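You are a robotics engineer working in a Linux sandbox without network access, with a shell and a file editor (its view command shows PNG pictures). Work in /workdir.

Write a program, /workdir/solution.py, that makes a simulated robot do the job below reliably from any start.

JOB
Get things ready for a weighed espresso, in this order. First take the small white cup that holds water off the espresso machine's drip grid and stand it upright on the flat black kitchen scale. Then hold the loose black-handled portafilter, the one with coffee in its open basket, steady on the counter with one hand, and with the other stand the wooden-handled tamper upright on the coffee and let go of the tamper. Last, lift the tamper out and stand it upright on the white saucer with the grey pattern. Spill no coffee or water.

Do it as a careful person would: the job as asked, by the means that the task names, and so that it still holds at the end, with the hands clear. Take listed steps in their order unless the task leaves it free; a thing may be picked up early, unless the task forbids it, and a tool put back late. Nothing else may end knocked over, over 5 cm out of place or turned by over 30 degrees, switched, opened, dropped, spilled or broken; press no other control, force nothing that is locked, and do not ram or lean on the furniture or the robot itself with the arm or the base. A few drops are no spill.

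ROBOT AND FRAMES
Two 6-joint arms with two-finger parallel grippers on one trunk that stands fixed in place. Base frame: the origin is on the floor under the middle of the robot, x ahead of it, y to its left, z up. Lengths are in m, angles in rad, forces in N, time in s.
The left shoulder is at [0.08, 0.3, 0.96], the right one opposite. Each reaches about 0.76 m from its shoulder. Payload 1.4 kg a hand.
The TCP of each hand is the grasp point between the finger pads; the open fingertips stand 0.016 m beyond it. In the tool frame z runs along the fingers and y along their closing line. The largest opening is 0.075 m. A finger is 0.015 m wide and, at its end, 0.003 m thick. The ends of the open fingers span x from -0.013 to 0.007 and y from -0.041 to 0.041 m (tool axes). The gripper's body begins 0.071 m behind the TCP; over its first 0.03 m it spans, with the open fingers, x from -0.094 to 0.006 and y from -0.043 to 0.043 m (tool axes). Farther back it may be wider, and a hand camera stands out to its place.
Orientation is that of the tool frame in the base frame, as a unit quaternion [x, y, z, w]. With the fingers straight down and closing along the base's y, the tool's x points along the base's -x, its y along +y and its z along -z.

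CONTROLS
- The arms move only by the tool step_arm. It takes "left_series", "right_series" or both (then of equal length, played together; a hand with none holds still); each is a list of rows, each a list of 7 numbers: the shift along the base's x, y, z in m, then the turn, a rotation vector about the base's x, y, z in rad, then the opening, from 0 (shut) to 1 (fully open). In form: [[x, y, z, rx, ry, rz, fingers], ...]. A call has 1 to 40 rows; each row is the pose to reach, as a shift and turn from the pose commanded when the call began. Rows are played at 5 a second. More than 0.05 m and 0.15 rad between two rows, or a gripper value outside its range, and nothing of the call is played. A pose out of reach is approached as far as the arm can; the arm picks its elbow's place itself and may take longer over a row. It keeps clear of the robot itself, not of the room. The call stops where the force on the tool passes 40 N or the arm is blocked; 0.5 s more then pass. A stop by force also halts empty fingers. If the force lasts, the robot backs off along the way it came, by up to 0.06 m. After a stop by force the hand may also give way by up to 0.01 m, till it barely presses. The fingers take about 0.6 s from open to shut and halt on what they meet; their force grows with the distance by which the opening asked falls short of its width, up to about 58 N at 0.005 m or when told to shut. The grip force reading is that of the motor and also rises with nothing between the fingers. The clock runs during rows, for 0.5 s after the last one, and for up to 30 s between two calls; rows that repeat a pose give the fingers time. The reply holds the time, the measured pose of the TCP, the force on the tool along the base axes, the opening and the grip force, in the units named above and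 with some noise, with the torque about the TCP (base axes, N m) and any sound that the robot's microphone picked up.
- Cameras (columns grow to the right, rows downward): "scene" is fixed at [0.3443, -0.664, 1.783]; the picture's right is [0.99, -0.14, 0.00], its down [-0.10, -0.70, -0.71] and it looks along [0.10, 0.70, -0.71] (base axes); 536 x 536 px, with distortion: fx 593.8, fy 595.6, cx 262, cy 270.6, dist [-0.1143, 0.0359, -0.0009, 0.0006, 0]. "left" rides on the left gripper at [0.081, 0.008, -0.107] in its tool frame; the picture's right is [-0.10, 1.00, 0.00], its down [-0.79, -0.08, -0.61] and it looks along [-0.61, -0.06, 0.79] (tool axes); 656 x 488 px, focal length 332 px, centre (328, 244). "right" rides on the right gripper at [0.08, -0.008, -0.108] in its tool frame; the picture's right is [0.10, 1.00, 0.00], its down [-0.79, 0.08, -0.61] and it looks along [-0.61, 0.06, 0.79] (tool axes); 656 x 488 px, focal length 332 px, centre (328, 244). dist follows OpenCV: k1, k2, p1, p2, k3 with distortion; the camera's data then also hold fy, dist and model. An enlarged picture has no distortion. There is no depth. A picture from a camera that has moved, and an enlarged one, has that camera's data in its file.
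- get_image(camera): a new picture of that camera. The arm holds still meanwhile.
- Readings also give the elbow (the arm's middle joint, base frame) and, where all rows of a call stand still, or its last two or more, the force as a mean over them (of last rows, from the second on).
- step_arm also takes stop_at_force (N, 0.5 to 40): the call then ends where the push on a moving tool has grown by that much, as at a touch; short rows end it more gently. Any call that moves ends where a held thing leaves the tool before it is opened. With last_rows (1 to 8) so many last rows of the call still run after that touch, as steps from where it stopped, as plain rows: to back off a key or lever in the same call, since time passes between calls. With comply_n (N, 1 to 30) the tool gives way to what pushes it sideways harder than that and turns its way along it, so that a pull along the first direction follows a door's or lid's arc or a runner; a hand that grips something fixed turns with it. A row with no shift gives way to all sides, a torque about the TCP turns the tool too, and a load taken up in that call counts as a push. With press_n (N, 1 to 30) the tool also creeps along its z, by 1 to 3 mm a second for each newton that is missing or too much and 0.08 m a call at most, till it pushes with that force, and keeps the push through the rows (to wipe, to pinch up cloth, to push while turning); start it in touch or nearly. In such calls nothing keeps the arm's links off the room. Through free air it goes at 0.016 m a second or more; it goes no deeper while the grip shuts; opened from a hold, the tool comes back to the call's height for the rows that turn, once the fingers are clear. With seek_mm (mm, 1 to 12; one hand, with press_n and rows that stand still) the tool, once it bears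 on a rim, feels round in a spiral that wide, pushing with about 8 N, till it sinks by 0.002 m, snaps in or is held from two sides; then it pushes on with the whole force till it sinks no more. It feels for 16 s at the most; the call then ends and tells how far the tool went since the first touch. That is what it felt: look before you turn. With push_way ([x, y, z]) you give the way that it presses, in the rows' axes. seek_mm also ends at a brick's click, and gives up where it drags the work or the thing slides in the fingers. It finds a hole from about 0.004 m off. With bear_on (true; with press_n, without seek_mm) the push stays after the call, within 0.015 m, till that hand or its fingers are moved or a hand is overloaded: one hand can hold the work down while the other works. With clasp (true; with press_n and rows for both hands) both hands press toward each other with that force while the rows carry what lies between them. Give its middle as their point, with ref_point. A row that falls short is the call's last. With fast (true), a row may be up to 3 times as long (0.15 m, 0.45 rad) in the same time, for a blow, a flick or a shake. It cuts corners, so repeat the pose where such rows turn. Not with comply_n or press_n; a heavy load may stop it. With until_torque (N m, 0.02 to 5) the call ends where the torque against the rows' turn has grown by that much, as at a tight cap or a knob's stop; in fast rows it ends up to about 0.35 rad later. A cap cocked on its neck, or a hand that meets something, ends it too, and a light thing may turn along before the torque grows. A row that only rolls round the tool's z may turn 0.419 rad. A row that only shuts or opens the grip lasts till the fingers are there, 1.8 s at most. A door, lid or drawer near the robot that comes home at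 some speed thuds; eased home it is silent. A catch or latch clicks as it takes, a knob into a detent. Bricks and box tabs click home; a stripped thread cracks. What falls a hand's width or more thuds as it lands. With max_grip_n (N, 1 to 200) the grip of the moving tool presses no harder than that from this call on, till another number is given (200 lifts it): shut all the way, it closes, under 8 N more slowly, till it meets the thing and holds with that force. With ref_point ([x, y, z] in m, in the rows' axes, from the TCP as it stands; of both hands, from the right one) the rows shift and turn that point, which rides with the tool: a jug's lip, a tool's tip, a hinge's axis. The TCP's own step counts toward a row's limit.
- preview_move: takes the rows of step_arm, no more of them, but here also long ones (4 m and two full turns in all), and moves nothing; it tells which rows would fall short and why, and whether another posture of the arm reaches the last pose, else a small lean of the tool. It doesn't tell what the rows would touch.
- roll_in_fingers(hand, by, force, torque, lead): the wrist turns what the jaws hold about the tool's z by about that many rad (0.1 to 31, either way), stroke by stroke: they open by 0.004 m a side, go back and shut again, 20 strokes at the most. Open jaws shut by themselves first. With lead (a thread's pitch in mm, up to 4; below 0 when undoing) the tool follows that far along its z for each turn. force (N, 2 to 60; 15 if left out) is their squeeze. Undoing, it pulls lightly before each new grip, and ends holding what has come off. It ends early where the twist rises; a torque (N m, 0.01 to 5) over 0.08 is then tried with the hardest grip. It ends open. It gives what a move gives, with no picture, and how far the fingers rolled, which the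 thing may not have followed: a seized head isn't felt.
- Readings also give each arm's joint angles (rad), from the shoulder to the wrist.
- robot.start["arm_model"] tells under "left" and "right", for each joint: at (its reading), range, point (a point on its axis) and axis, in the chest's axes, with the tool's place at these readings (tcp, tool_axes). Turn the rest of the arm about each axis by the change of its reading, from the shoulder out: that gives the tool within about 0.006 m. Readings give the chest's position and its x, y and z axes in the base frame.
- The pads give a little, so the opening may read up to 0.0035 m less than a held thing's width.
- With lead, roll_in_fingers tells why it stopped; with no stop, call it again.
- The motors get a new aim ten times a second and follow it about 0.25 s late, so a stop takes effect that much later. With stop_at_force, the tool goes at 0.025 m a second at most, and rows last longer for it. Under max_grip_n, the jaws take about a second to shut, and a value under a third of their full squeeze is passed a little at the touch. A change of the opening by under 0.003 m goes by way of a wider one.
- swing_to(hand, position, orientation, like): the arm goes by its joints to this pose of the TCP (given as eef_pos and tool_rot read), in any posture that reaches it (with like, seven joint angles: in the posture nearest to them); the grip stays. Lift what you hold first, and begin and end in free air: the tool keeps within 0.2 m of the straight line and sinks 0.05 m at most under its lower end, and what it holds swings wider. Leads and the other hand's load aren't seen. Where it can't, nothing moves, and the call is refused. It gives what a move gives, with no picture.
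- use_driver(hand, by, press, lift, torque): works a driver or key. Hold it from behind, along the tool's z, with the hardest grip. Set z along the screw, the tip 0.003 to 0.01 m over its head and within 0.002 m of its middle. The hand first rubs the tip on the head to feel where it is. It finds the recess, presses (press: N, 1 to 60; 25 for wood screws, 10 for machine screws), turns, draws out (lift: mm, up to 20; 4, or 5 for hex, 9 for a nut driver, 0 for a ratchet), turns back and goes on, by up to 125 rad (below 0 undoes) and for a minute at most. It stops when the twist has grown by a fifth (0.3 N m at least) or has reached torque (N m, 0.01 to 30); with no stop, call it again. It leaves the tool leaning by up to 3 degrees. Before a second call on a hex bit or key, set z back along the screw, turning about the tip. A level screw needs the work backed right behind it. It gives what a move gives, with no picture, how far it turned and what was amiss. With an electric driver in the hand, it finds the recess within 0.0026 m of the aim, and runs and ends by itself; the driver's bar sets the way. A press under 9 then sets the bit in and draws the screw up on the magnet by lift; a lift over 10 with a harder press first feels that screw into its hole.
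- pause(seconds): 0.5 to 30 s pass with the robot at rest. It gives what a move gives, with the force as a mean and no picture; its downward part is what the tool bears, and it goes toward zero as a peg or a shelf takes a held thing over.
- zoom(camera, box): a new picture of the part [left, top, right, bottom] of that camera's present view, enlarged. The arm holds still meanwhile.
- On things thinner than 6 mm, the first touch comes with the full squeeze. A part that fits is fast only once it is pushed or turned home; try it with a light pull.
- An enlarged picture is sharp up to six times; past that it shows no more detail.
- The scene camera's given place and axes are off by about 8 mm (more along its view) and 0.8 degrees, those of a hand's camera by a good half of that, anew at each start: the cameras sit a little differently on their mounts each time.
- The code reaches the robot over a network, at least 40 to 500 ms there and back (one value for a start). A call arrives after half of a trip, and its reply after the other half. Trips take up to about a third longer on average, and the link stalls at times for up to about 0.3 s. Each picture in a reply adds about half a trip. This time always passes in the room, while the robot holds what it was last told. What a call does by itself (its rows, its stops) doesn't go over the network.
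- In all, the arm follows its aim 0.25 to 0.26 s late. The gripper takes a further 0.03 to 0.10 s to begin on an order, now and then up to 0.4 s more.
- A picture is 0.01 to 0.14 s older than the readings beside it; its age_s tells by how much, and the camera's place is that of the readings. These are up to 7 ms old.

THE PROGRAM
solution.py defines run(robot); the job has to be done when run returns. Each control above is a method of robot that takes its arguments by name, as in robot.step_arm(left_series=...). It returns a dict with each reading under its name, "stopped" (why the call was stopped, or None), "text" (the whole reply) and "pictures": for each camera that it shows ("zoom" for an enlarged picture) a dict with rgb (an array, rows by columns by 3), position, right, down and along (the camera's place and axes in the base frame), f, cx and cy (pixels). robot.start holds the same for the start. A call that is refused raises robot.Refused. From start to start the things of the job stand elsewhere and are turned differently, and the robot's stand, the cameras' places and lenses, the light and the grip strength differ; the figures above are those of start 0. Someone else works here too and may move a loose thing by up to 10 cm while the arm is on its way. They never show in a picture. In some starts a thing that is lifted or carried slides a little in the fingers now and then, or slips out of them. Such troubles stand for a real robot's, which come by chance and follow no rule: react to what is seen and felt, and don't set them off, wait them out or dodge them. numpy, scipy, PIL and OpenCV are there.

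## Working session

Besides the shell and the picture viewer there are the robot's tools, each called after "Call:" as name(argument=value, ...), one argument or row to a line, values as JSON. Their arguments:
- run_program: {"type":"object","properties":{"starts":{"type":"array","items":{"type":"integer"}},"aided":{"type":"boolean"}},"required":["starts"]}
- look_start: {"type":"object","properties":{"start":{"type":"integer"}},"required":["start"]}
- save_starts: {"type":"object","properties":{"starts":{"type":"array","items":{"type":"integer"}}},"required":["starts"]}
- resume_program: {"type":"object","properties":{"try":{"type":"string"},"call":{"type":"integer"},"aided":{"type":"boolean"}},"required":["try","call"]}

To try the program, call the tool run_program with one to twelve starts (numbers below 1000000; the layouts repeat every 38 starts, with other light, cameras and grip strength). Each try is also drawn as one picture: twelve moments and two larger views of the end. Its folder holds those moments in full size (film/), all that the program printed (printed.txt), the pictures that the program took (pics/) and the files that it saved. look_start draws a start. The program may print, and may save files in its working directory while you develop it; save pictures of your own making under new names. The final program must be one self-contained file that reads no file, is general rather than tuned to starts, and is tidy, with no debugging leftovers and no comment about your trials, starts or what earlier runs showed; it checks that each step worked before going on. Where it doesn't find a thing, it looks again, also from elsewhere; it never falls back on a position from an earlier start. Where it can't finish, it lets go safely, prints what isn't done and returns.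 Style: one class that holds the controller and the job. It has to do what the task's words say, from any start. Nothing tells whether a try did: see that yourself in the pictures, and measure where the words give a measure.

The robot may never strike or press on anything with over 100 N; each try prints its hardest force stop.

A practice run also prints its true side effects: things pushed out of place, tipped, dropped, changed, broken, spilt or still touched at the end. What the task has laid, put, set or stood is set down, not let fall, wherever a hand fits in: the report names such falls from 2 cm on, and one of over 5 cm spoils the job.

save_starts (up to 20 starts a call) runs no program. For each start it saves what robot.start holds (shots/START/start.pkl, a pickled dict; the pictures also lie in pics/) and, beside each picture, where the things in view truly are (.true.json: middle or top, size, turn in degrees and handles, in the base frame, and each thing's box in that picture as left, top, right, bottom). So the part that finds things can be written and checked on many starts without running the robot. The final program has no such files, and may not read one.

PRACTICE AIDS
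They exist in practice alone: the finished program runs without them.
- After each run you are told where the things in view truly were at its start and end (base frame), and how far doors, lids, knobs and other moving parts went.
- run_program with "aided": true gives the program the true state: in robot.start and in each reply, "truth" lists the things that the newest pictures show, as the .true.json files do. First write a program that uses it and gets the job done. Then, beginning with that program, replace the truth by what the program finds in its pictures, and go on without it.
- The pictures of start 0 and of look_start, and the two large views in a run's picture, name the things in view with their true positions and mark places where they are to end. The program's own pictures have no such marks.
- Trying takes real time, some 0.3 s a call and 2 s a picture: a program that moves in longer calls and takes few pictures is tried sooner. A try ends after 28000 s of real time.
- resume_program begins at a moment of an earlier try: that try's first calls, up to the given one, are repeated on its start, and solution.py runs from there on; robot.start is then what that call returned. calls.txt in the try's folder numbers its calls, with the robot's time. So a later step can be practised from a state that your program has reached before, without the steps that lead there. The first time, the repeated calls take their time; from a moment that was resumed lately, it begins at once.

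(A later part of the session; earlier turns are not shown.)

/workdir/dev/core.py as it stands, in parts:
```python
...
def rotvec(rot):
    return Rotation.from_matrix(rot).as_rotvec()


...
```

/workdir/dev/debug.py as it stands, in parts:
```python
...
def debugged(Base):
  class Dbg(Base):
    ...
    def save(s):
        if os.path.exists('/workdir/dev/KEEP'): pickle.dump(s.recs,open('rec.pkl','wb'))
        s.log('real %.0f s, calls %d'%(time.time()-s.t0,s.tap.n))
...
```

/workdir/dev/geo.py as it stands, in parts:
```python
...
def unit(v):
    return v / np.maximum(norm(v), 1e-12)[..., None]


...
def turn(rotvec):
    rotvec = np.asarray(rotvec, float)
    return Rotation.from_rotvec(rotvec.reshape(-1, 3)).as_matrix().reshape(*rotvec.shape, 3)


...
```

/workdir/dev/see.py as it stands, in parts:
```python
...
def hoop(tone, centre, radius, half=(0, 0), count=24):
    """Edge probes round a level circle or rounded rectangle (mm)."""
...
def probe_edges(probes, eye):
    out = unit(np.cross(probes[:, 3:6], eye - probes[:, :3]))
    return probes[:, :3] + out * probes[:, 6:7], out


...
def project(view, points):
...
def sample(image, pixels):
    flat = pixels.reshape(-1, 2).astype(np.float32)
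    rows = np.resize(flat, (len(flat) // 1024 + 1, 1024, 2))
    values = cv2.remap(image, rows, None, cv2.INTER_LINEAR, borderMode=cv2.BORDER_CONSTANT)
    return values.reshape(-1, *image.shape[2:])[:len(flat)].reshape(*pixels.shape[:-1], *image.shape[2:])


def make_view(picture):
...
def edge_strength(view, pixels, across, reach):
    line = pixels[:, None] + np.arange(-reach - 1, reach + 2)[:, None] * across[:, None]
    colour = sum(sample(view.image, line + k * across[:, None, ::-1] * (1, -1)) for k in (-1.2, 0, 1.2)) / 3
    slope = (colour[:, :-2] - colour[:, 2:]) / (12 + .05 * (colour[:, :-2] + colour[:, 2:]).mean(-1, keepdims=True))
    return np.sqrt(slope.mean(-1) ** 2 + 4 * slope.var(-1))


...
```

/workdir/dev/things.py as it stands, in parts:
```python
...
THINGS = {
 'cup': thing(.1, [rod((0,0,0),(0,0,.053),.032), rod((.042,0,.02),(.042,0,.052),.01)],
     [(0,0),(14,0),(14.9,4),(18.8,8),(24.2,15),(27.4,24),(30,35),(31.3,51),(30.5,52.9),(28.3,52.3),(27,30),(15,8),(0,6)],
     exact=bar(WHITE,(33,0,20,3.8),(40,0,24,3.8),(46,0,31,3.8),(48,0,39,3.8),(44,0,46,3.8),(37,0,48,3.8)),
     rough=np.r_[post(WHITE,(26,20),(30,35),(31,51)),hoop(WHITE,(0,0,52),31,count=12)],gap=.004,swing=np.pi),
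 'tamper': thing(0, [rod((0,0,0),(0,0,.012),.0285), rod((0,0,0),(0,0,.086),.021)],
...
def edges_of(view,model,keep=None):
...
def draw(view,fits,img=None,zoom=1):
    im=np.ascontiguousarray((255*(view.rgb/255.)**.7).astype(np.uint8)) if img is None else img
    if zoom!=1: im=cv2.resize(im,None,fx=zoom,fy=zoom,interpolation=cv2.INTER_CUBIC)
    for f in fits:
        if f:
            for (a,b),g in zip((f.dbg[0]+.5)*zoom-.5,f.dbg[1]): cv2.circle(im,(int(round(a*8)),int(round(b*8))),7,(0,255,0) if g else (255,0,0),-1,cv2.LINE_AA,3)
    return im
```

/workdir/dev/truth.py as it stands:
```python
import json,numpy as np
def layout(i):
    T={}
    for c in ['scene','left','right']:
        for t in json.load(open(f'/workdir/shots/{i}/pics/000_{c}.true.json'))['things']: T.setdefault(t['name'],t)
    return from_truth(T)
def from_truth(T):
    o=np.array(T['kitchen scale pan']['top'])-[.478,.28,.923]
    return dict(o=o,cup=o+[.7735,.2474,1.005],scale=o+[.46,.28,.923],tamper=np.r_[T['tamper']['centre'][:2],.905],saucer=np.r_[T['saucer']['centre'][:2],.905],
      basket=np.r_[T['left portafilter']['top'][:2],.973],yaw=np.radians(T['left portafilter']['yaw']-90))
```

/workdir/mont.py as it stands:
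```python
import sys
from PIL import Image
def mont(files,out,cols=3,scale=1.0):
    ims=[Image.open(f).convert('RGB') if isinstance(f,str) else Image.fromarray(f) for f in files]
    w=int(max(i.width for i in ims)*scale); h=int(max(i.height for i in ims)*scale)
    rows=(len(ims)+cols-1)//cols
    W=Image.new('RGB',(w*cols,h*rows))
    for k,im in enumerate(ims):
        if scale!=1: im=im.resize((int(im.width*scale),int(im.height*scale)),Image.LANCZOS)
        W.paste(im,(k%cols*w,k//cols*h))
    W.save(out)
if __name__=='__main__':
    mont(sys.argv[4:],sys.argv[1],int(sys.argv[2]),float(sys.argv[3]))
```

```bash
cd /workdir; cut -c1-200 runs/010_start0/log.txt; grep -v '^   #' runs/010_start10/log.txt | cut -c1-200
```

```text
left [-0.0064 -0.0047 -0.0036] 0.875
right [-0.0073 -0.0028  0.0028] 0.9423076923076923
   #2 t3.5 l n10 d [-22.5 -99.5 102.3] p [0.2898, 0.2034, 1.1315] F [0.3, 0.6, -1.5] w 0.0751 0.2   
   #3 t8.3 r n19 d [ 54.1 261.1  95.1] p [0.2902, -0.2035, 1.1288] F [-1.4, -0.1, -2.6] w 0.0751 0.1   
  see 1 (#4) left scale [q0.67 s0.88 v0.85] [q0.76 s0.93 v0.74] d [-0.8 -8.  21.3] r [-4.5 -2.2  4.5] sd [3.  0.8 3. ]
     -> [0.4586 0.2797 0.9053] err [-1.4 -0.3  0.3] cam b [  3.8   1.  -11.6] w [ 3.   2.9 -1.6]
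  see 2 (#4) left tamper [q0.92 s0.97 v1.00] d [ 9.4 -2.2  3.7] r [-0.5  0.3 -0.1] sd [1.7 1.  1.7]
     -> [0.4555 0.1039 0.9052] err [ 3.5 -1.1  0.2] cam b [  0.7   1.8 -13.2] w [ 3.8  3.  -2.7]
  see 3 (#4) left portafilter [q0.76 s1.13 v0.81] [q0.71 s1.05 v0.81] d [ 9.2  0.5 -1.3] r [ 0.7 -0.  -1.9] sd [6.3 4.4 4.1]
     -> [ 0.5129 -0.0011  0.9731] err [2.9 0.9 0.1] cam b [ -0.6   2.6 -12.8] w [ 3.9  3.1 -3.2]
  see 4 (#4) left saucer [q1.00 s0.98 v0.83] d [10.2 -3.4  1.1] r [-1.1 -0.5  1.4] sd [3.9 8.4 4.1]
     -> [ 0.4492 -0.1675  0.9052] err [ 3.2 -0.5  0.2] cam b [ -0.6   3.7 -11.8] w [ 4.2  3.3 -3.9]
  see 5 (#5) right scale [q0.84 s1.05 v0.76] [q0.80 s0.91 v0.78] d [ 17.2 -21.3 -19.3] r [ 2.  -1.7 -3.6] sd [2.4 6.2 3.3]
     -> [0.4567 0.2791 0.905 ] err [-3.3 -0.9 -0. ] cam b [2.1 9.4 9.6] w [1.2 0.6 2. ]
  see 6 (#5) right tamper [q0.91 s0.87 v0.91] d [3.7 9.6 4.5] r [-1.9 -0.9 -8.3] sd [3.2 4.5 3.5]
     -> [0.4517 0.1045 0.9057] err [-0.3 -0.5  0.7] cam b [0.4 1.5 3.6] w [2.1 1.4 1.6]
  see 7 (#5) right portafilter [q0.76 s0.92 v1.00] [q0.79 s0.70 v1.00] d [ 5.3  3.7 -1.5] r [-0.8  0.3  5.4] sd [3.8 3.1 2.7]
     -> [ 0.511  -0.0017  0.9727] err [ 1.   0.3 -0.3] cam b [-3.   1.   4.8] w [2.2 1.7 1.1]
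  see 8 (#5) right saucer [q1.00 s1.00 v1.00] d [-6.  -1.5  6.3] r [0.2 0.3 9. ] sd [6.  2.8 6.6]
     -> [ 0.4482 -0.167   0.9055] err [ 2.2 -0.   0.5] cam b [-0.5  0.4  2.9] w [2.5 1.8 1.3]
  see 9 (#6) scene scale [q0.91 s1.00 v1.00] d [16.7  7.   3.2] r [4.5 0.9 0.6] sd [1.1 6.5 5.8]
     -> [0.4576 0.2788 0.9046] err [-2.4 -1.2 -0.4] cam b [-4.5  3.3  2.6] w [-0.5  0.2  0.5]
  see 10 (#6) scene tamper [q0.93 s0.93 v1.00] d [-2.1 -3.5  9.4] r [-0.3  0.1 -5.4] sd [ 1.8 11.5 13.2]
     -> [0.4515 0.1045 0.9057] err [-0.5 -0.5  0.7] cam b [-4.2  2.5  0.8] w [-0.6  0.2  0.5]
  see 11 (#6) scene portafilter [q0.80 s0.99 v1.00] [q0.78 s0.97 v1.00] d [ -0.5  13.6 -15. ] r [-0.3  0.   1.8] sd [ 2.3  9.  11.5]
     -> [ 0.5107 -0.0019  0.9726] err [ 0.7  0.1 -0.4] cam b [-3.4 -0.1  3.5] w [-0.6  0.2  0.4]
  see 12 (#6) scene saucer [q1.00 s0.97 v1.00] d [-1.   6.7 -5.9] r [ 0.5  0.1 -2.1] sd [ 1.7  6.2 10.2]
     -> [ 0.4479 -0.1664  0.9055] err [1.9 0.6 0.5] cam b [-3.1 -2.   5. ] w [-0.6  0.2  0.5]
skip left 0 60
   #7 t22.3 l n17 d [ 192.3 -194.1  -73.4] p [0.4847, 0.0094, 1.0612] F [-7.1, 5.7, -7.0] w 0.0751 0.0   
  see 13 (#8) left portafilter [q0.83 s0.92 v0.98] [q0.51 s0.71 v0.99] d [  1.4 -14.5  20.3] r [-2.5 -2.3 -0.5] sd [0.4 0.4 0.5]
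     -> [ 0.5105 -0.0031  0.973 ] err [ 0.5 -1.1 -0. ] cam b [ -0.3  16.3 -30.7] w [ 4.9  3.8 -4.4]
   #9 t25.9 l n8 d [-11.2 -23.4  18.2] p [0.472, -0.0144, 1.0838] F [-4.0, 5.2, -4.4] w 0.0751 0.0   
  see 14 (#10) left portafilter [q0.69 s1.05 v0.87] d [ -7.9  -1.3 -13.4] r [-2.6 -0.5 -0.1] sd [0.8 0.2 0.7]
     -> [ 0.5104 -0.0031  0.973 ] err [ 0.4 -1.1 -0. ] cam b [  7.4  16.1 -18.2] w [ 5.9  3.5 -4.3]
   #11 t30.1 l n13 d [ 15.3  32.8 -16.9] p [0.4872, 0.0168, 1.0667] F [-1.0, -1.9, 0.9] w 0.0751 0.1   
  see 15 (#12) left portafilter [q0.75 s1.07 v0.93] [q0.56 s0.85 v0.97] d [-3.1 13.4 -2.3] r [1.9 1.1 0.3] sd [0.3 0.5 0.5]
     -> [ 0.5105 -0.0031  0.973 ] err [ 0.5 -1.1 -0. ] cam b [  9.4   5.2 -16. ] w [ 4.8  3.  -4.3]
   #13 t33.4 l n7 d [-31.7   3.2   3. ] p [0.4578, 0.0219, 1.0615] F [4.0, -2.0, 2.5] w 0.0751 0.0   
  see 16 (#14) left portafilter [q0.75 s0.90 v1.00] [q0.57 s0.79 v1.00] [q0.57 s0.79 v1.00] d [-1.3 -7.5  4.3] r [-1.6  0.2 -1. ] sd [0.6 0.5 0.4]
     -> [ 0.5105 -0.003   0.973 ] err [ 0.5 -1.  -0. ] cam b [ 10.5  11.1 -19.8] w [ 5.7  3.  -3.8]
skip left 0 72
   #15 t40.1 l n24 d [-167.9  342.    86. ] p [0.2886, 0.3627, 1.1514] F [-2.3, -1.0, -5.0] w 0.0751 0.1   
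skip right 0 60
skip right 0 60
   #16 t44.2 r n17 d [202.4 167.4 -85.7] p [0.493, -0.0369, 1.0474] F [-5.7, -3.6, -4.8] w 0.0751 0.1   
  see 17 (#17) right portafilter [q0.79 s0.95 v1.00] [q0.53 s0.83 v1.00] [q0.59 s0.79 v1.00] d [-1.7  5.4  4.8] r [-0.3 -0.5  0.1] sd [0.3 0.6 0.4]
     -> [ 0.5104 -0.0027  0.9731] err [ 0.4 -0.7  0.1] cam b [ 0.4 -3.7 -2.2] w [2.6 1.9 1.2]
   #18 t49.2 r n13 d [-20.7  34.2   3.4] p [0.4719, -0.0014, 1.0509] F [-3.9, -5.3, -3.3] w 0.0751 0.1   
  see 18 (#19) right portafilter [q0.51 s0.80 v1.00] [q0.68 s0.72 v1.00] d [0.5 0.9 4. ] r [ 1.  -1.6 -0.3] sd [0.6 0.2 0.5]
     -> [ 0.5104 -0.0028  0.973 ] err [ 0.4 -0.8  0. ] cam b [ 0.8 -4.1 -5.5] w [2.2 2.6 1.2]
   #20 t52.6 r n7 d [ -4.4 -27.8   8.2] p [0.4678, -0.0265, 1.0507] F [5.2, 4.5, 1.5] w 0.0751 0.0   
  see 19 (#21) right portafilter [q0.80 s0.86 v1.00] [q0.59 s0.89 v0.95] d [ 1.5 -2.  -1.3] r [ 1.   0.2 -0.8] sd [0.6 0.4 0.4]
     -> [ 0.5104 -0.0028  0.9731] err [ 0.4 -0.8  0.1] cam b [-0.5 -1.8 -4.2] w [1.8 2.5 1.6]
skip right 0 72
   #22 t59.4 r n24 d [-168.5 -344.5   81. ] p [0.2992, -0.3719, 1.1356] F [-0.7, 1.6, -3.1] w 0.0751 0.2   
   #23 t62.9 l n14 d [ 175.8 -128.4  -42.4] p [0.4612, 0.234, 1.1128] F [-0.8, 0.1, -1.1] w 0.0751 0.0   
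  see 20 (#24) left cup [q0.84 s0.53 v1.00] [q0.59 s0.47 v1.00] [q0.86 s0.45 v1.00] d [8.6 6.9 9.4] r [ 0.5 -1.8  8.7] sd [4.6 0.8 0.6]
     -> [0.7749 0.2484 1.0051] err [1.4 1.  0.1] cam b [  7.3   9.1 -22.7] w [ 5.4  4.2 -4.2]
   #25 t65.8 l n8 d [109.8  41.4  -8.5] p [0.5706, 0.2752, 1.0993] F [-3.5, 0.0, -2.1] w 0.0751 0.0   
  see 21 (#26) left cup [q0.76 s0.63 v1.00] [q0.92 s0.60 v1.00] d [-10.6   5.    0.6] r [0.8 1.3 7.5] sd [2.1 0.6 0.2]
     -> [0.7738 0.2487 1.0051] err [0.3 1.3 0.1] cam b [ 12.7   5.8 -24.9] w [ 5.1  3.7 -4.3]
   #27 t68.2 l n5 d [58.  14.8 -9.6] p [0.6297, 0.29, 1.0918] F [-4.3, -0.1, -1.2] w 0.0751 0.1   
  see 22 (#28) left cup [q0.79 s0.56 v1.00] [q0.46 s0.49 v1.00] [q0.65 s0.46 v1.00] d [-3.7  1.7 -2. ] r [ 0.6  0.2 -0.9] sd [1.4 0.6 0.3]
     -> [0.7735 0.2489 1.0051] err [0.1 1.5 0.1] cam b [ 15.    4.5 -23.4] w [ 4.8  3.6 -4.1]
   #29 t71.0 l n6 d [  6.6 -50.9  -7.1] p [0.637, 0.2415, 1.0886] F [-6.3, 0.3, -2.4] w 0.0751 0.0   
  see 23 (#30) left cup [q0.41 s0.36 v1.00] [q0.27 s0.35 v1.00] [q0.26 s0.35 v1.00] d [-19.3  -4.    8.7] r [ 1.6 -0.4  5.8] sd [1.8 0.6 0.6]
  see 24 (#30) left cup [q0.42 s0.52 v1.00] [q0.25 s0.52 v0.98] [q0.44 s0.46 v1.00] d [-60.8 -10.1   5.1] r [-0.8 -1.3 66. ] sd [1.2 0.6 0.4]
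   #31 t74.3 l n7 d [ 32.5  47.6 -16.8] p [0.6672, 0.2857, 1.0681] F [-6.6, -0.5, -1.7] w 0.0751 0.1   
  see 25 (#32) left cup [q0.64 s0.75 v0.84] [q0.70 s0.52 v1.00] [q0.46 s0.50 v1.00] d [-3.1  0.9 -0.1] r [ 0.2 -0.1 -5.6] sd [1.  0.7 0.4]
     -> [0.7735 0.2492 1.0051] err [0.1 1.8 0.1] cam b [ 17.7   3.1 -23.1] w [ 4.8  3.7 -3.5]
   #33 t76.8 l n4 d [ 18.4 -33.3  -3.9] p [0.6868, 0.2553, 1.0699] F [-6.9, 0.3, -1.6] w 0.0751 0.1   
  see 26 (#34) left cup [q0.45 s0.55 v1.00] [q0.63 s0.46 v1.00] d [12.2 -6.9  7.7] r [ 0.2 -2.8 -7.8] sd [1.  0.5 0.3]
     -> [0.7736 0.2494 1.0051] err [0.1 2.  0.1] cam b [  9.9   8.7 -28.7] w [ 4.7  4.8 -3.1]
   #35 t83.0 l n24 d [-391.1   39.7   95.7] p [0.3014, 0.2933, 1.1566] F [0.9, -0.9, -2.0] w 0.0751 0.1   
real 176 s, calls 35
left [-0.0008 -0.0019  0.0056] 0.875
right [-0.0007 -0.003  -0.0032] 0.9615384615384616
  see 1 (#4) left scale [q1.00 s1.03 v0.63] d [ -1.5  23.9 -11.4] r [ 4.2  2.7 -0.5] sd [1.6 0.4 1.6]
     -> [0.4616 0.2821 0.9048] err [ 1.6  2.1 -0.2] cam b [-4.3 -5.8  7.5] w [-3.7 -2.3 -0.3]
  see 2 (#4) left tamper [q0.93 s1.00 v1.00] d [-0.9  2.7 -0.7] r [ 0.7  1.1 -7.6] sd [1.1 0.6 1.3]
     -> [0.4061 0.1421 0.905 ] err [ 0.1  1.1 -0. ] cam b [-5.1 -6.5  6.9] w [-4.1 -2.7  0.1]
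  see 3 (#4) left portafilter [q0.74 s1.00 v1.00] [q0.68 s1.00 v1.00] d [ 7.  -5.8 -7.5] r [ 1.   2.5 -0.8] sd [4.  3.1 2.6]
     -> [ 0.5151 -0.0122  0.9728] err [ 1.1 -1.2 -0.2] cam b [-8.4 -3.9  6.2] w [-4.7 -3.3  0.1]
  see 4 (#4) left saucer [q0.98 s1.11 v0.88] d [-6.5  6.   7.5] r [-1.1 -0.7  7.2] sd [10.2 11.7  7.7]
     -> [ 0.5305 -0.151   0.9052] err [-0.5  0.   0.2] cam b [-6.7 -5.7  7.2] w [-4.4 -3.   0.2]
  see 5 (#5) right scale [q0.91 s0.95 v0.85] d [-8.4 -7.  28.7] r [ 1.7  0.8 -2.9] sd [1.9 4.1 1.8]
     -> [0.4612 0.2809 0.9051] err [1.2 0.9 0.1] cam b [ 6.4  6.1 -6.9] w [-2.3 -0.6  0.6]
  see 6 (#5) right tamper [q0.81 s0.98 v1.00] [q0.83 s0.96 v1.00] d [5.4 2.3 0.2] r [-0.2  0.8  0.8] sd [1.8 3.1 1.9]
     -> [0.4073 0.1416 0.9051] err [1.3 0.6 0.1] cam b [ 1.8  5.  -8.7] w [-2.2 -0.7  0.4]
  see 7 (#5) right portafilter [q0.70 s1.01 v0.97] [q0.61 s1.03 v0.93] d [ 18.9  16.5 -18.4] r [-0.6  2.4 -1.2] sd [4.6 3.3 3.1]
     -> [ 0.5153 -0.0108  0.9722] err [ 1.3  0.2 -0.8] cam b [-3.7  1.5 -4.1] w [-2.7 -1.9  0.5]
  see 8 (#5) right saucer [q1.00 s0.98 v1.00] d [-2.8  0.3  1.9] r [ 0.  -0.8  5.2] sd [5.6 2.1 4.5]
     -> [ 0.5301 -0.1502  0.9053] err [-0.9  0.8  0.3] cam b [-2.3  1.2 -3.7] w [-2.7 -1.6  0.6]
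  see 9 (#6) scene scale [q0.85 s1.00 v1.00] [q0.97 s0.97 v1.00] d [  9.   -4.5 -11.7] r [-0.2 -0.3  2.2] sd [0.5 2.2 2.9]
     -> [0.4602 0.2805 0.9052] err [0.2 0.5 0.2] cam b [-2.2  2.3  6.3] w [-0.1  0.2 -0.6]
  see 10 (#6) scene tamper [q0.88 s1.00 v1.00] d [-0.5  1.1  1.7] r [ 0.6 -0.3  8.8] sd [ 2.   9.1 10.1]
     -> [0.4076 0.1412 0.9052] err [1.6 0.2 0.2] cam b [-2.1  2.2  5.7] w [-0.1  0.2 -0.5]
  see 11 (#6) scene portafilter [q0.72 s0.99 v1.00] [q0.75 s0.99 v1.00] d [ -0.1 -24.3 -19.1] r [0.7 0.3 1.6] sd [ 0.9 15.9 12.8]
     -> [ 0.5156 -0.0113  0.9721] err [ 1.6 -0.3 -0.9] cam b [-2.4  4.1  6.5] w [-0.2  0.1 -0.6]
  see 12 (#6) scene saucer [q1.00 s1.19 v0.83] d [3.3 4.3 6.2] r [-0.4 -0.2  1.8] sd [ 0.9 14.1 10.1]
     -> [ 0.5311 -0.1502  0.9053] err [0.1 0.8 0.3] cam b [-1.4  2.   6.7] w [-0.   0.2 -0.7]
skip left 0 60
skip left 0 60
skip left 0.5 50
skip left -0.5 50
  see 13 (#8) left portafilter [q0.72 s0.52 v0.89] [q0.53 s0.50 v0.89] d [ 1.5 -0.9 -0.6] r [0.4 1.4 0.6] sd [0.7 0.5 0.5]
     -> [ 0.5156 -0.0112  0.9721] err [ 1.6 -0.2 -0.9] cam b [-7.8 -5.8  7.2] w [-4.5 -3.3  0.4]
skip left 0 72
skip right 0 60
skip right 0 60
  see 14 (#11) right portafilter [q0.81 s0.84 v0.95] [q0.59 s0.77 v0.95] [q0.48 s0.69 v0.98] d [-3.5 -0.9  0.6] r [-0.4  2.2  1.8] sd [0.3 0.6 0.5]
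     -> [ 0.5154 -0.0112  0.9722] err [ 1.4 -0.2 -0.8] cam b [ 0.5  0.9 -4.6] w [-2.5 -2.4  0.5]
  see 15 (#13) right portafilter [q0.54 s0.50 v0.89] [q0.76 s0.48 v0.89] d [ 1.7  1.9 -1.8] r [ 1.   1.1 -1. ] sd [0.7 0.3 0.5]
     -> [ 0.5155 -0.0111  0.9722] err [ 1.5 -0.1 -0.8] cam b [-1.5 -0.2 -3.2] w [-3.  -2.9  0.5]
  see 16 (#15) right portafilter [q0.66 s0.57 v0.90] [q0.67 s0.55 v0.91] d [-1.  -3.7  2. ] r [ 1.8 -0.3 -2.9] sd [0.7 0.5 0.4]
     -> [ 0.5154 -0.0111  0.9722] err [ 1.4 -0.1 -0.8] cam b [-0.4  3.8 -4.5] w [-3.7 -2.8  1. ]
skip right 0 72
  see 17 (#18) left cup [q0.70 s0.58 v1.00] [q0.84 s0.61 v0.92] [q0.82 s0.63 v0.89] d [-2.3 -1.6 -6.6] r [-0.9  0.1  9. ] sd [5.  0.7 0.7]
     -> [0.7732 0.2471 1.0049] err [-0.2 -0.3 -0.1] cam b [-7.7 -5.4 11.1] w [-4.  -3.8  0.5]
  see 18 (#20) left cup [q0.79 s0.48 v1.00] [q0.87 s0.45 v1.00] [q0.85 s0.41 v1.00] d [-5.7 -1.8 -1.9] r [-1.8  0.3 -5.3] sd [2.2 0.6 0.2]
     -> [0.7725 0.2472 1.0049] err [-1.  -0.2 -0.1] cam b [-4.2 -4.7 12.7] w [-3.3 -4.   0.6]
  see 19 (#22) left cup [q0.43 s0.73 v1.00] [q0.77 s0.66 v1.00] [q0.67 s0.57 v1.00] d [ 7.  -3.2 -0.7] r [-1.2  0.   5.9] sd [1.4 0.7 0.3]
     -> [0.7728 0.2464 1.0049] err [-0.6 -1.  -0.1] cam b [-8.4 -1.8 13.7] w [-2.9 -3.9 -0.2]
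  see 20 (#24) left cup [q0.88 s0.61 v1.00] d [-2.9 -0.8  0.4] r [-0.2  0.1  1.2] sd [1.2 0.4 0.3]
     -> [0.7728 0.2463 1.0049] err [-0.7 -1.1 -0.1] cam b [-6.3 -1.  13.2] w [-2.8 -4.  -0.3]
  see 21 (#26) left cup [q0.71 s0.76 v0.79] [q0.67 s0.66 v0.76] [q0.79 s0.53 v0.81] d [ 6.1  0.2 -1.2] r [-1.1 -0.3  2.2] sd [1.2 0.8 0.5]
     -> [0.7728 0.2461 1.0049] err [-0.7 -1.3 -0.1] cam b [-11.3  -1.4  14.8] w [-2.5 -4.  -0.8]
  see 22 (#28) left cup [q0.35 s0.69 v0.84] [q0.68 s0.63 v0.83] d [ 2.4 -2.5 -0.6] r [-0.9 -0.9 -5.7] sd [1.  0.6 0.5]
     -> [0.7728 0.2461 1.0049] err [-0.7 -1.2 -0.1] cam b [-12.7   0.3  15.9] w [-2.1 -3.7 -0.6]
real 165 s, calls 29
```

```bash
cd /workdir; python3 mont.py /tmp/a.png 3 1 runs/010_start0/fits/0{13,14,15,16,17,18,22,23,26}*.jpg
```

```text
(no output)
```

View /tmp/a.png

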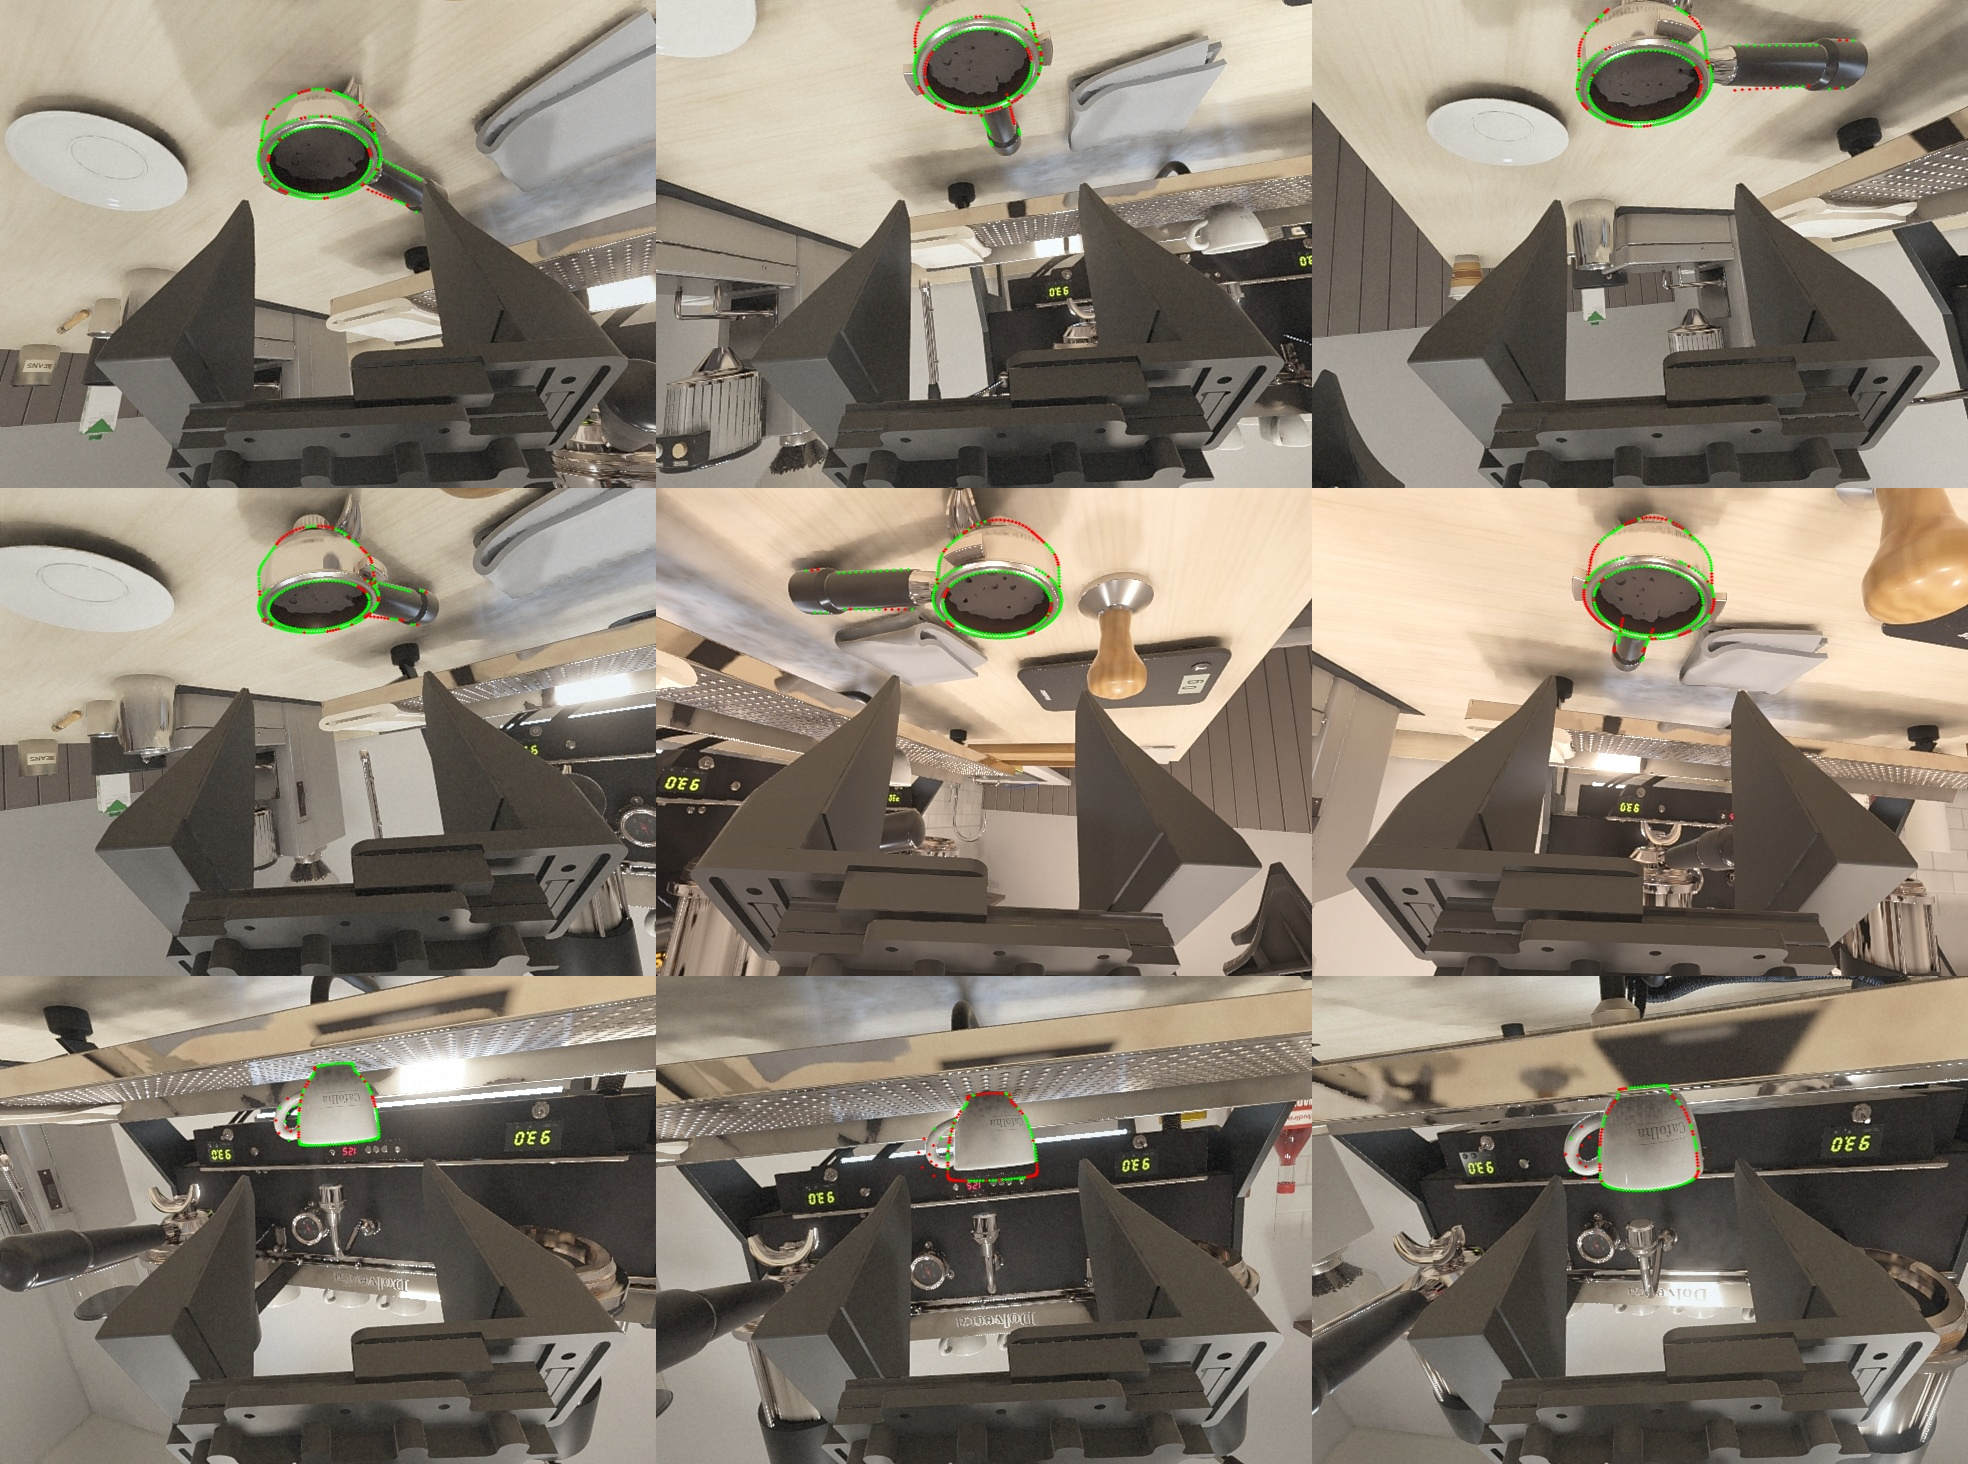

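```bash
cd /workdir/dev && cat > rec.py <<'E'
from core import *
import pickle
def load(run):
    out=[]
    for r in pickle.load(open(f'/workdir/runs/{run}/rec.pkl','rb')):
        v=make_view(dict(rgb=r['rgb'],position=r['eye'],right=r['axes'][0],down=r['axes'][1],along=r['axes'][2],f=r['focus'][0],fy=r['focus'][1],cx=r['centre'][0]+.5,cy=r['centre'][1]+.5,dist=r['dist']))
        v.free=r['free'].astype(np.float32); v.camera=r['camera']; r['v']=v; out.append(r)
    return out
def crop(v,f,P,half=110,zoom=3,dots=True):
    im=draw(v,[f] if dots else [],zoom=zoom); u,w=(project(v,P)*zoom).astype(int); h=half*zoom
    im=np.pad(im,((h,h),(h,h),(0,0))); return im[w:w+2*h,u:u+2*h]
E
cat > /tmp/s3.py <<'E'
import sys; sys.path.insert(0,'/workdir/dev'); sys.path.insert(0,'/workdir')
from rec import *
from mont import mont
R=load('010_start0'); ims=[]; rng=np.random.default_rng(0)
for dots in(0,1):
  for k in(13,15,17):
    r=R[k-1]; v=r['v']; p,rot,_=r['found']; f=fit(v,edges_of(v,THINGS['portafilter']),p,rot,vec(.02,.02,.02,.1,.1,.1),np.ones(6)*1e-4,rng)
    ims.append(crop(v,f,p-.008*Z,82,4,dots))
mont(ims,'/tmp/a.png',3,1)
E
python3 /tmp/s3.py
```

```text
(no output)
```

View /tmp/a.png

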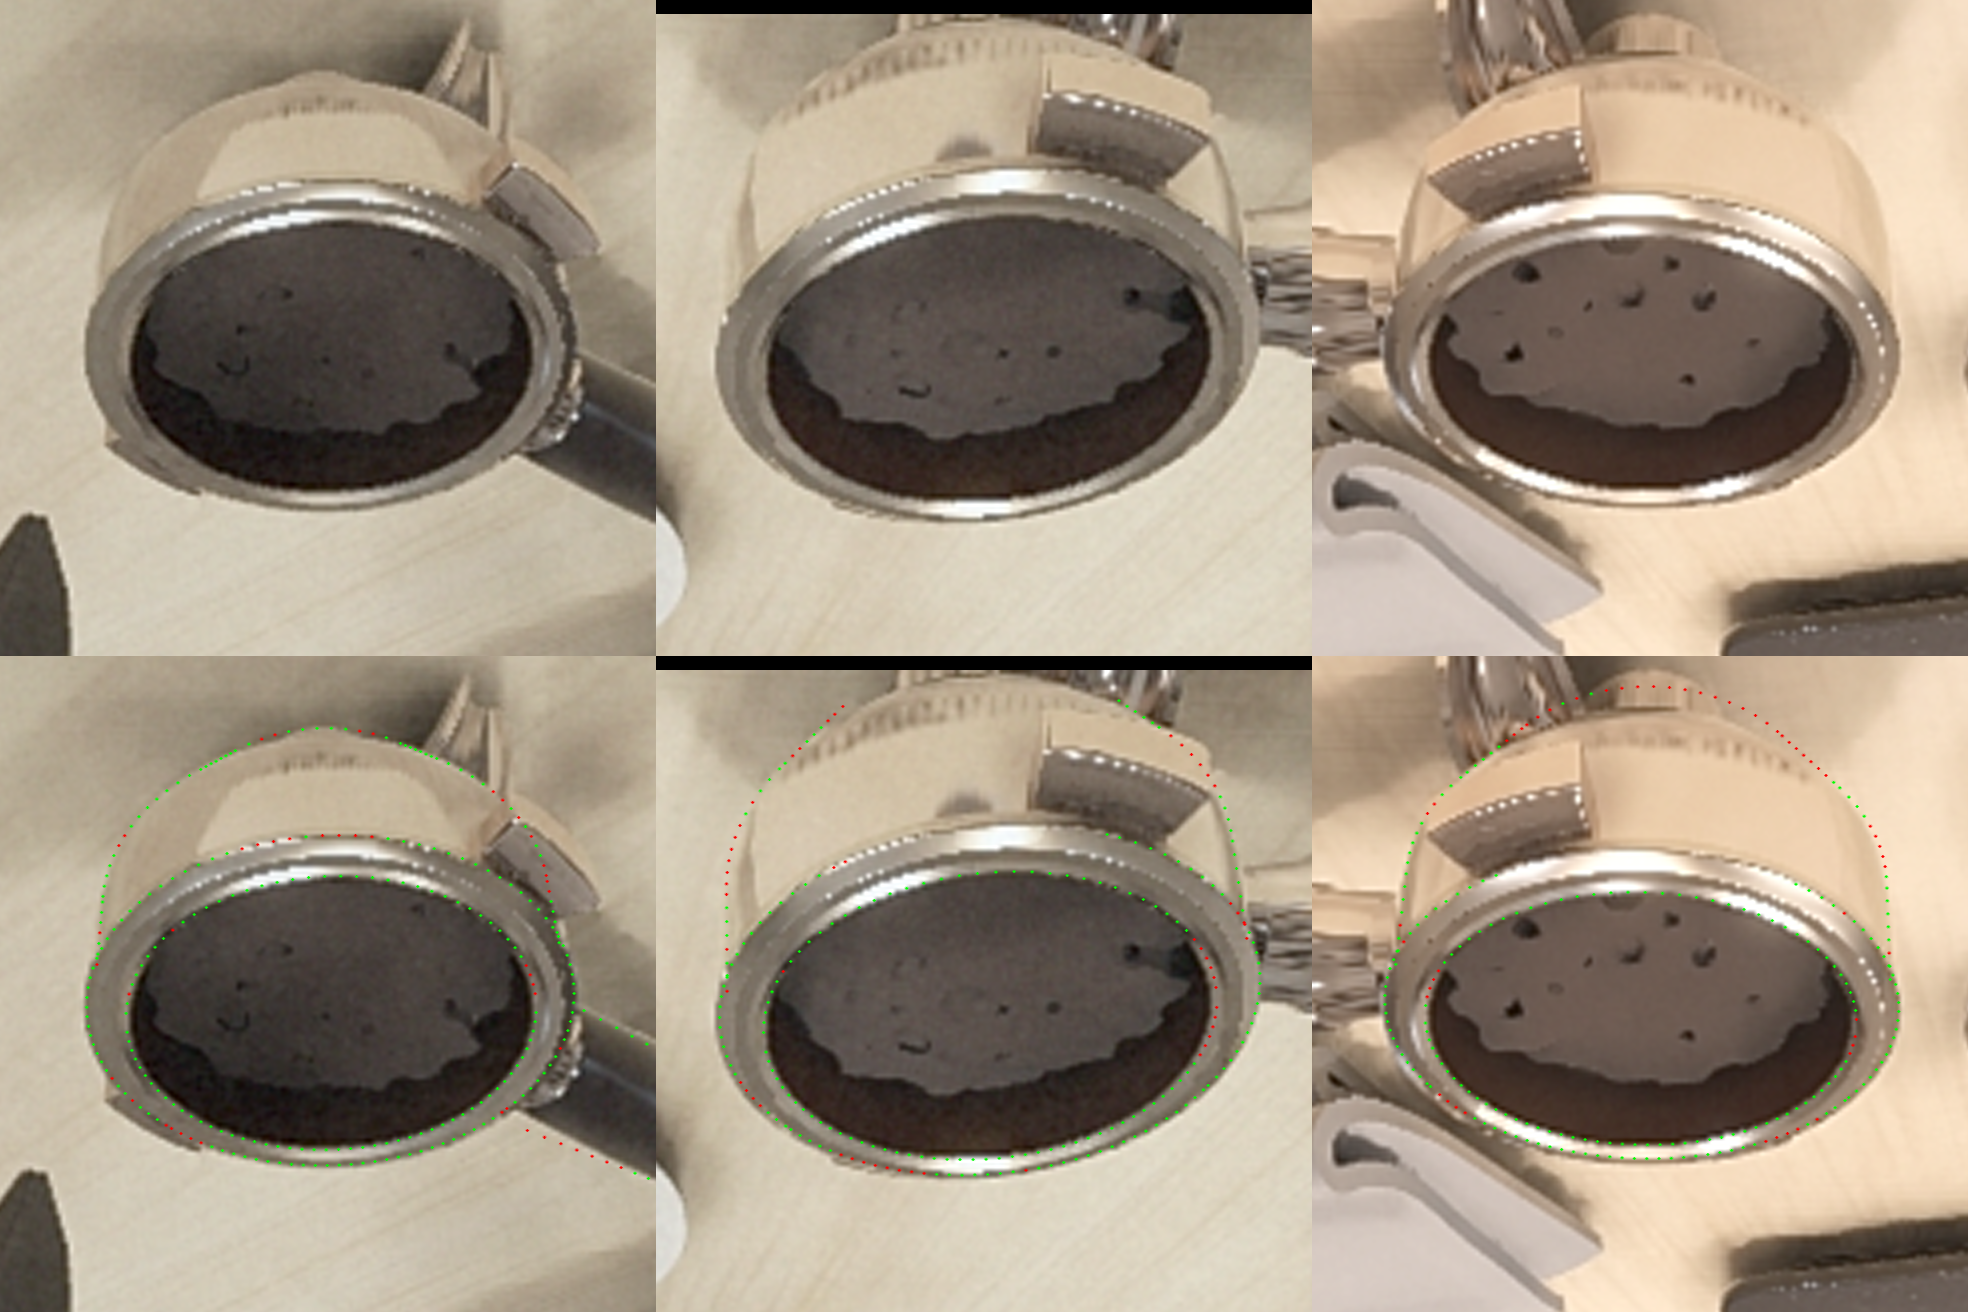

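```bash
cd /workdir/dev && cat > /tmp/ba.py <<'E'
import sys; sys.path.insert(0,'/workdir/dev'); sys.path.insert(0,'/workdir')
from rec import *
from mont import mont
import json
from PIL import Image
from truth import layout
np.set_printoptions(precision=2,suppress=True,linewidth=200)
rng=np.random.default_rng(0)
def tube(knots,n):
    rows=[]; knots=np.array(knots,float)/1000
    for a,b in zip(knots,knots[1:]):
        for t in (np.arange(n)+.5)/n:
            at=a+(b-a)*t; rows+=[[*at[:3],*(w*unit(b[:3]-a[:3])),at[3],0] for w in(1,-1)]
    return np.array(rows)
def ring(R,z,t,n=90):
    h=hoop(0,(0,0,z),R,count=n); h[:,6]=t/1000; return h
def pf(t):
    return np.r_[ring(t[0],t[1],-t[2]),ring(35-t[3],-t[3],t[3]),tube([(60,0,t[4],t[5]),(128,0,t[6],t[7])],24),tube([(146,0,t[8],t[9]),(168,0,t[10],t[11])],8)]
def ba(views,model,t,sig,name,extra=None,it=10):
    t=np.array(t,float); t0=t.copy(); poses=[(p,R) for _,p,R in views]
    for k in range(it):
        H=np.diag(np.array(sig)**-2.); g=-(t-t0)/np.array(sig)**2; Q=[]; F=[]
        for i,(v,_,_) in enumerate(views):
            def E(p,R,tt=t):
                eye=(v.eye-p)@R; P,N=probe_edges(model(tt),eye)
                if extra: m=extra(eye); P,N=np.r_[P,m[0]],np.r_[N,m[1]]
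                return p+P@R.T,N@R.T,1
            f=fit(v,E,*poses[i],vec(.01,.01,.01,.05,.05,.05),vec(.002,.002,.002,.02,.02,.02)*(k<3)+1e-5,rng); poses[i]=f.place,f.rot; Q.append(f.quality); F.append(f)
            P,N,_=E(*poses[i]); uv=project(v,P); ok=sample(v.free,uv)>.99; n=unit(project(v,P+1e-4*N)-uv)
            s=edge_strength(v,uv,n,5); peaks=(s[:,1:-1]>=s[:,:-2])&(s[:,1:-1]>s[:,2:]); at=(s[:,1:-1]*peaks*np.exp(-np.arange(-4,5)**2/25)).argmax(1); r=np.arange(len(s))
            a,b,c=(s[r,at+j] for j in range(3)); off=at-4+np.clip(.5*(a-c)/np.minimum(a-2*b+c,-1e-6),-.5,.5); w=ok*peaks[r,at]*b**2/(b**2+.25)/(1+(off/(2.5 if k<5 else 1))**2)
            ways=[*np.eye(3),*(np.cross(ax,P-poses[i][0]) for ax in np.eye(3))]
            A=np.stack([((project(v,P+1e-5*x)-uv)*n).sum(1)/1e-5 for x in ways],1)
            B=np.stack([((project(v,E(*poses[i],t+.01*e)[0])-uv)*n).sum(1)/.01 for e in np.eye(len(t))],1)
            K=np.linalg.inv((A.T*w)@A+np.eye(6)); AB=(A.T*w)@B
            H+=(B.T*w)@B-AB.T@K@AB; g+=(B.T*w)@off-AB.T@K@((A.T*w)@off)
        t=t+np.linalg.solve(H,g); print(k,t,np.mean(Q).round(3))
    print(np.array(Q)); return t,F
def zoomload(s,n):
    j=json.load(open(f'/workdir/runs/004_start{s}/pics/{n:03d}_zoom.json')); j['rgb']=np.array(Image.open(f'/workdir/runs/004_start{s}/pics/{n:03d}_zoom.png').convert('RGB')); return make_view(j)
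if __name__=='__main__':
    R=load('010_start0')+load('010_start10')
    views=[(r['v'],*r['found'][:2]) for r in R if r['name']=='portafilter' and r['found'] and r['k']>12]
    for s,d in((0,(12.7,15.3,-5.6)),(5,(2,4.5,17.9)),(10,(14,8.5,.3))): W=layout(s); views.append((zoomload(s,2),W['basket']+np.array(d)/1000,turn(W['yaw']*Z)))
    t,F=ba(views,pf,[30,-1,1,1,-27,11,-44,12.5,-49,15.5,-54,15.5],[1]*4+[3]*8,'pf')
    for (v,_,_),f in list(zip(views,F))[-3:]: print(f.place,rotvec(turn(-np.arctan2(f.rot[1,0],f.rot[0,0])*Z)@f.rot)/DEG)
    mont([crop(views[i][0],F[i],F[i].place+F[i].rot@vec(.06,0,-.02),160,2) for i in(2,4,7,8,9,10)],'/tmp/a.png',3)
E
python3 /tmp/ba.py
```

```text
0 [ 28.62  -0.76  -0.36   1.07 -27.99  10.55 -42.77  13.16 -47.53  16.07 -52.73  15.52] 0.808
1 [ 27.69  -1.29  -1.27   1.74 -28.3   10.5  -42.66  13.36 -46.96  16.15 -52.07  15.7 ] 0.879
2 [ 26.99  -1.74  -1.94   2.26 -28.29  10.48 -42.34  13.36 -46.34  16.16 -51.3   15.79] 0.878
3 [ 26.67  -1.9   -2.25   2.47 -28.11  10.49 -41.91  13.31 -45.69  16.18 -50.59  15.82] 0.869
4 [ 26.47  -2.02  -2.44   2.64 -28.01  10.47 -41.8   13.3  -45.49  16.17 -50.35  15.8 ] 0.866
5 [ 27.16  -1.4   -1.7    1.95 -28.04  10.49 -42.34  13.26 -46.31  16.19 -51.19  15.9 ] 0.865
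6 [ 27.46  -1.2   -1.4    1.71 -28.22  10.52 -42.79  13.25 -46.96  16.2  -51.83  15.89] 0.87
7 [ 27.6   -1.12  -1.26   1.61 -28.36  10.53 -43.02  13.23 -47.34  16.2  -52.15  15.89] 0.871
8 [ 27.67  -1.09  -1.2    1.58 -28.47  10.55 -43.17  13.21 -47.57  16.21 -52.33  15.9 ] 0.875
9 [ 27.69  -1.09  -1.18   1.58 -28.56  10.57 -43.25  13.17 -47.74  16.22 -52.47  15.91] 0.878
[0.88 0.8  0.89 0.85 0.89 0.77 0.91 0.91 0.93 0.92 0.87 0.86 0.9  0.91]
[0.52 0.   0.98] [-0.03 -2.43 -0.  ]
[ 0.51 -0.11  1.  ] [-0.34 -2.65 -0.01]
[0.53 0.   0.98] [-1.76 -1.57 -0.02]
```

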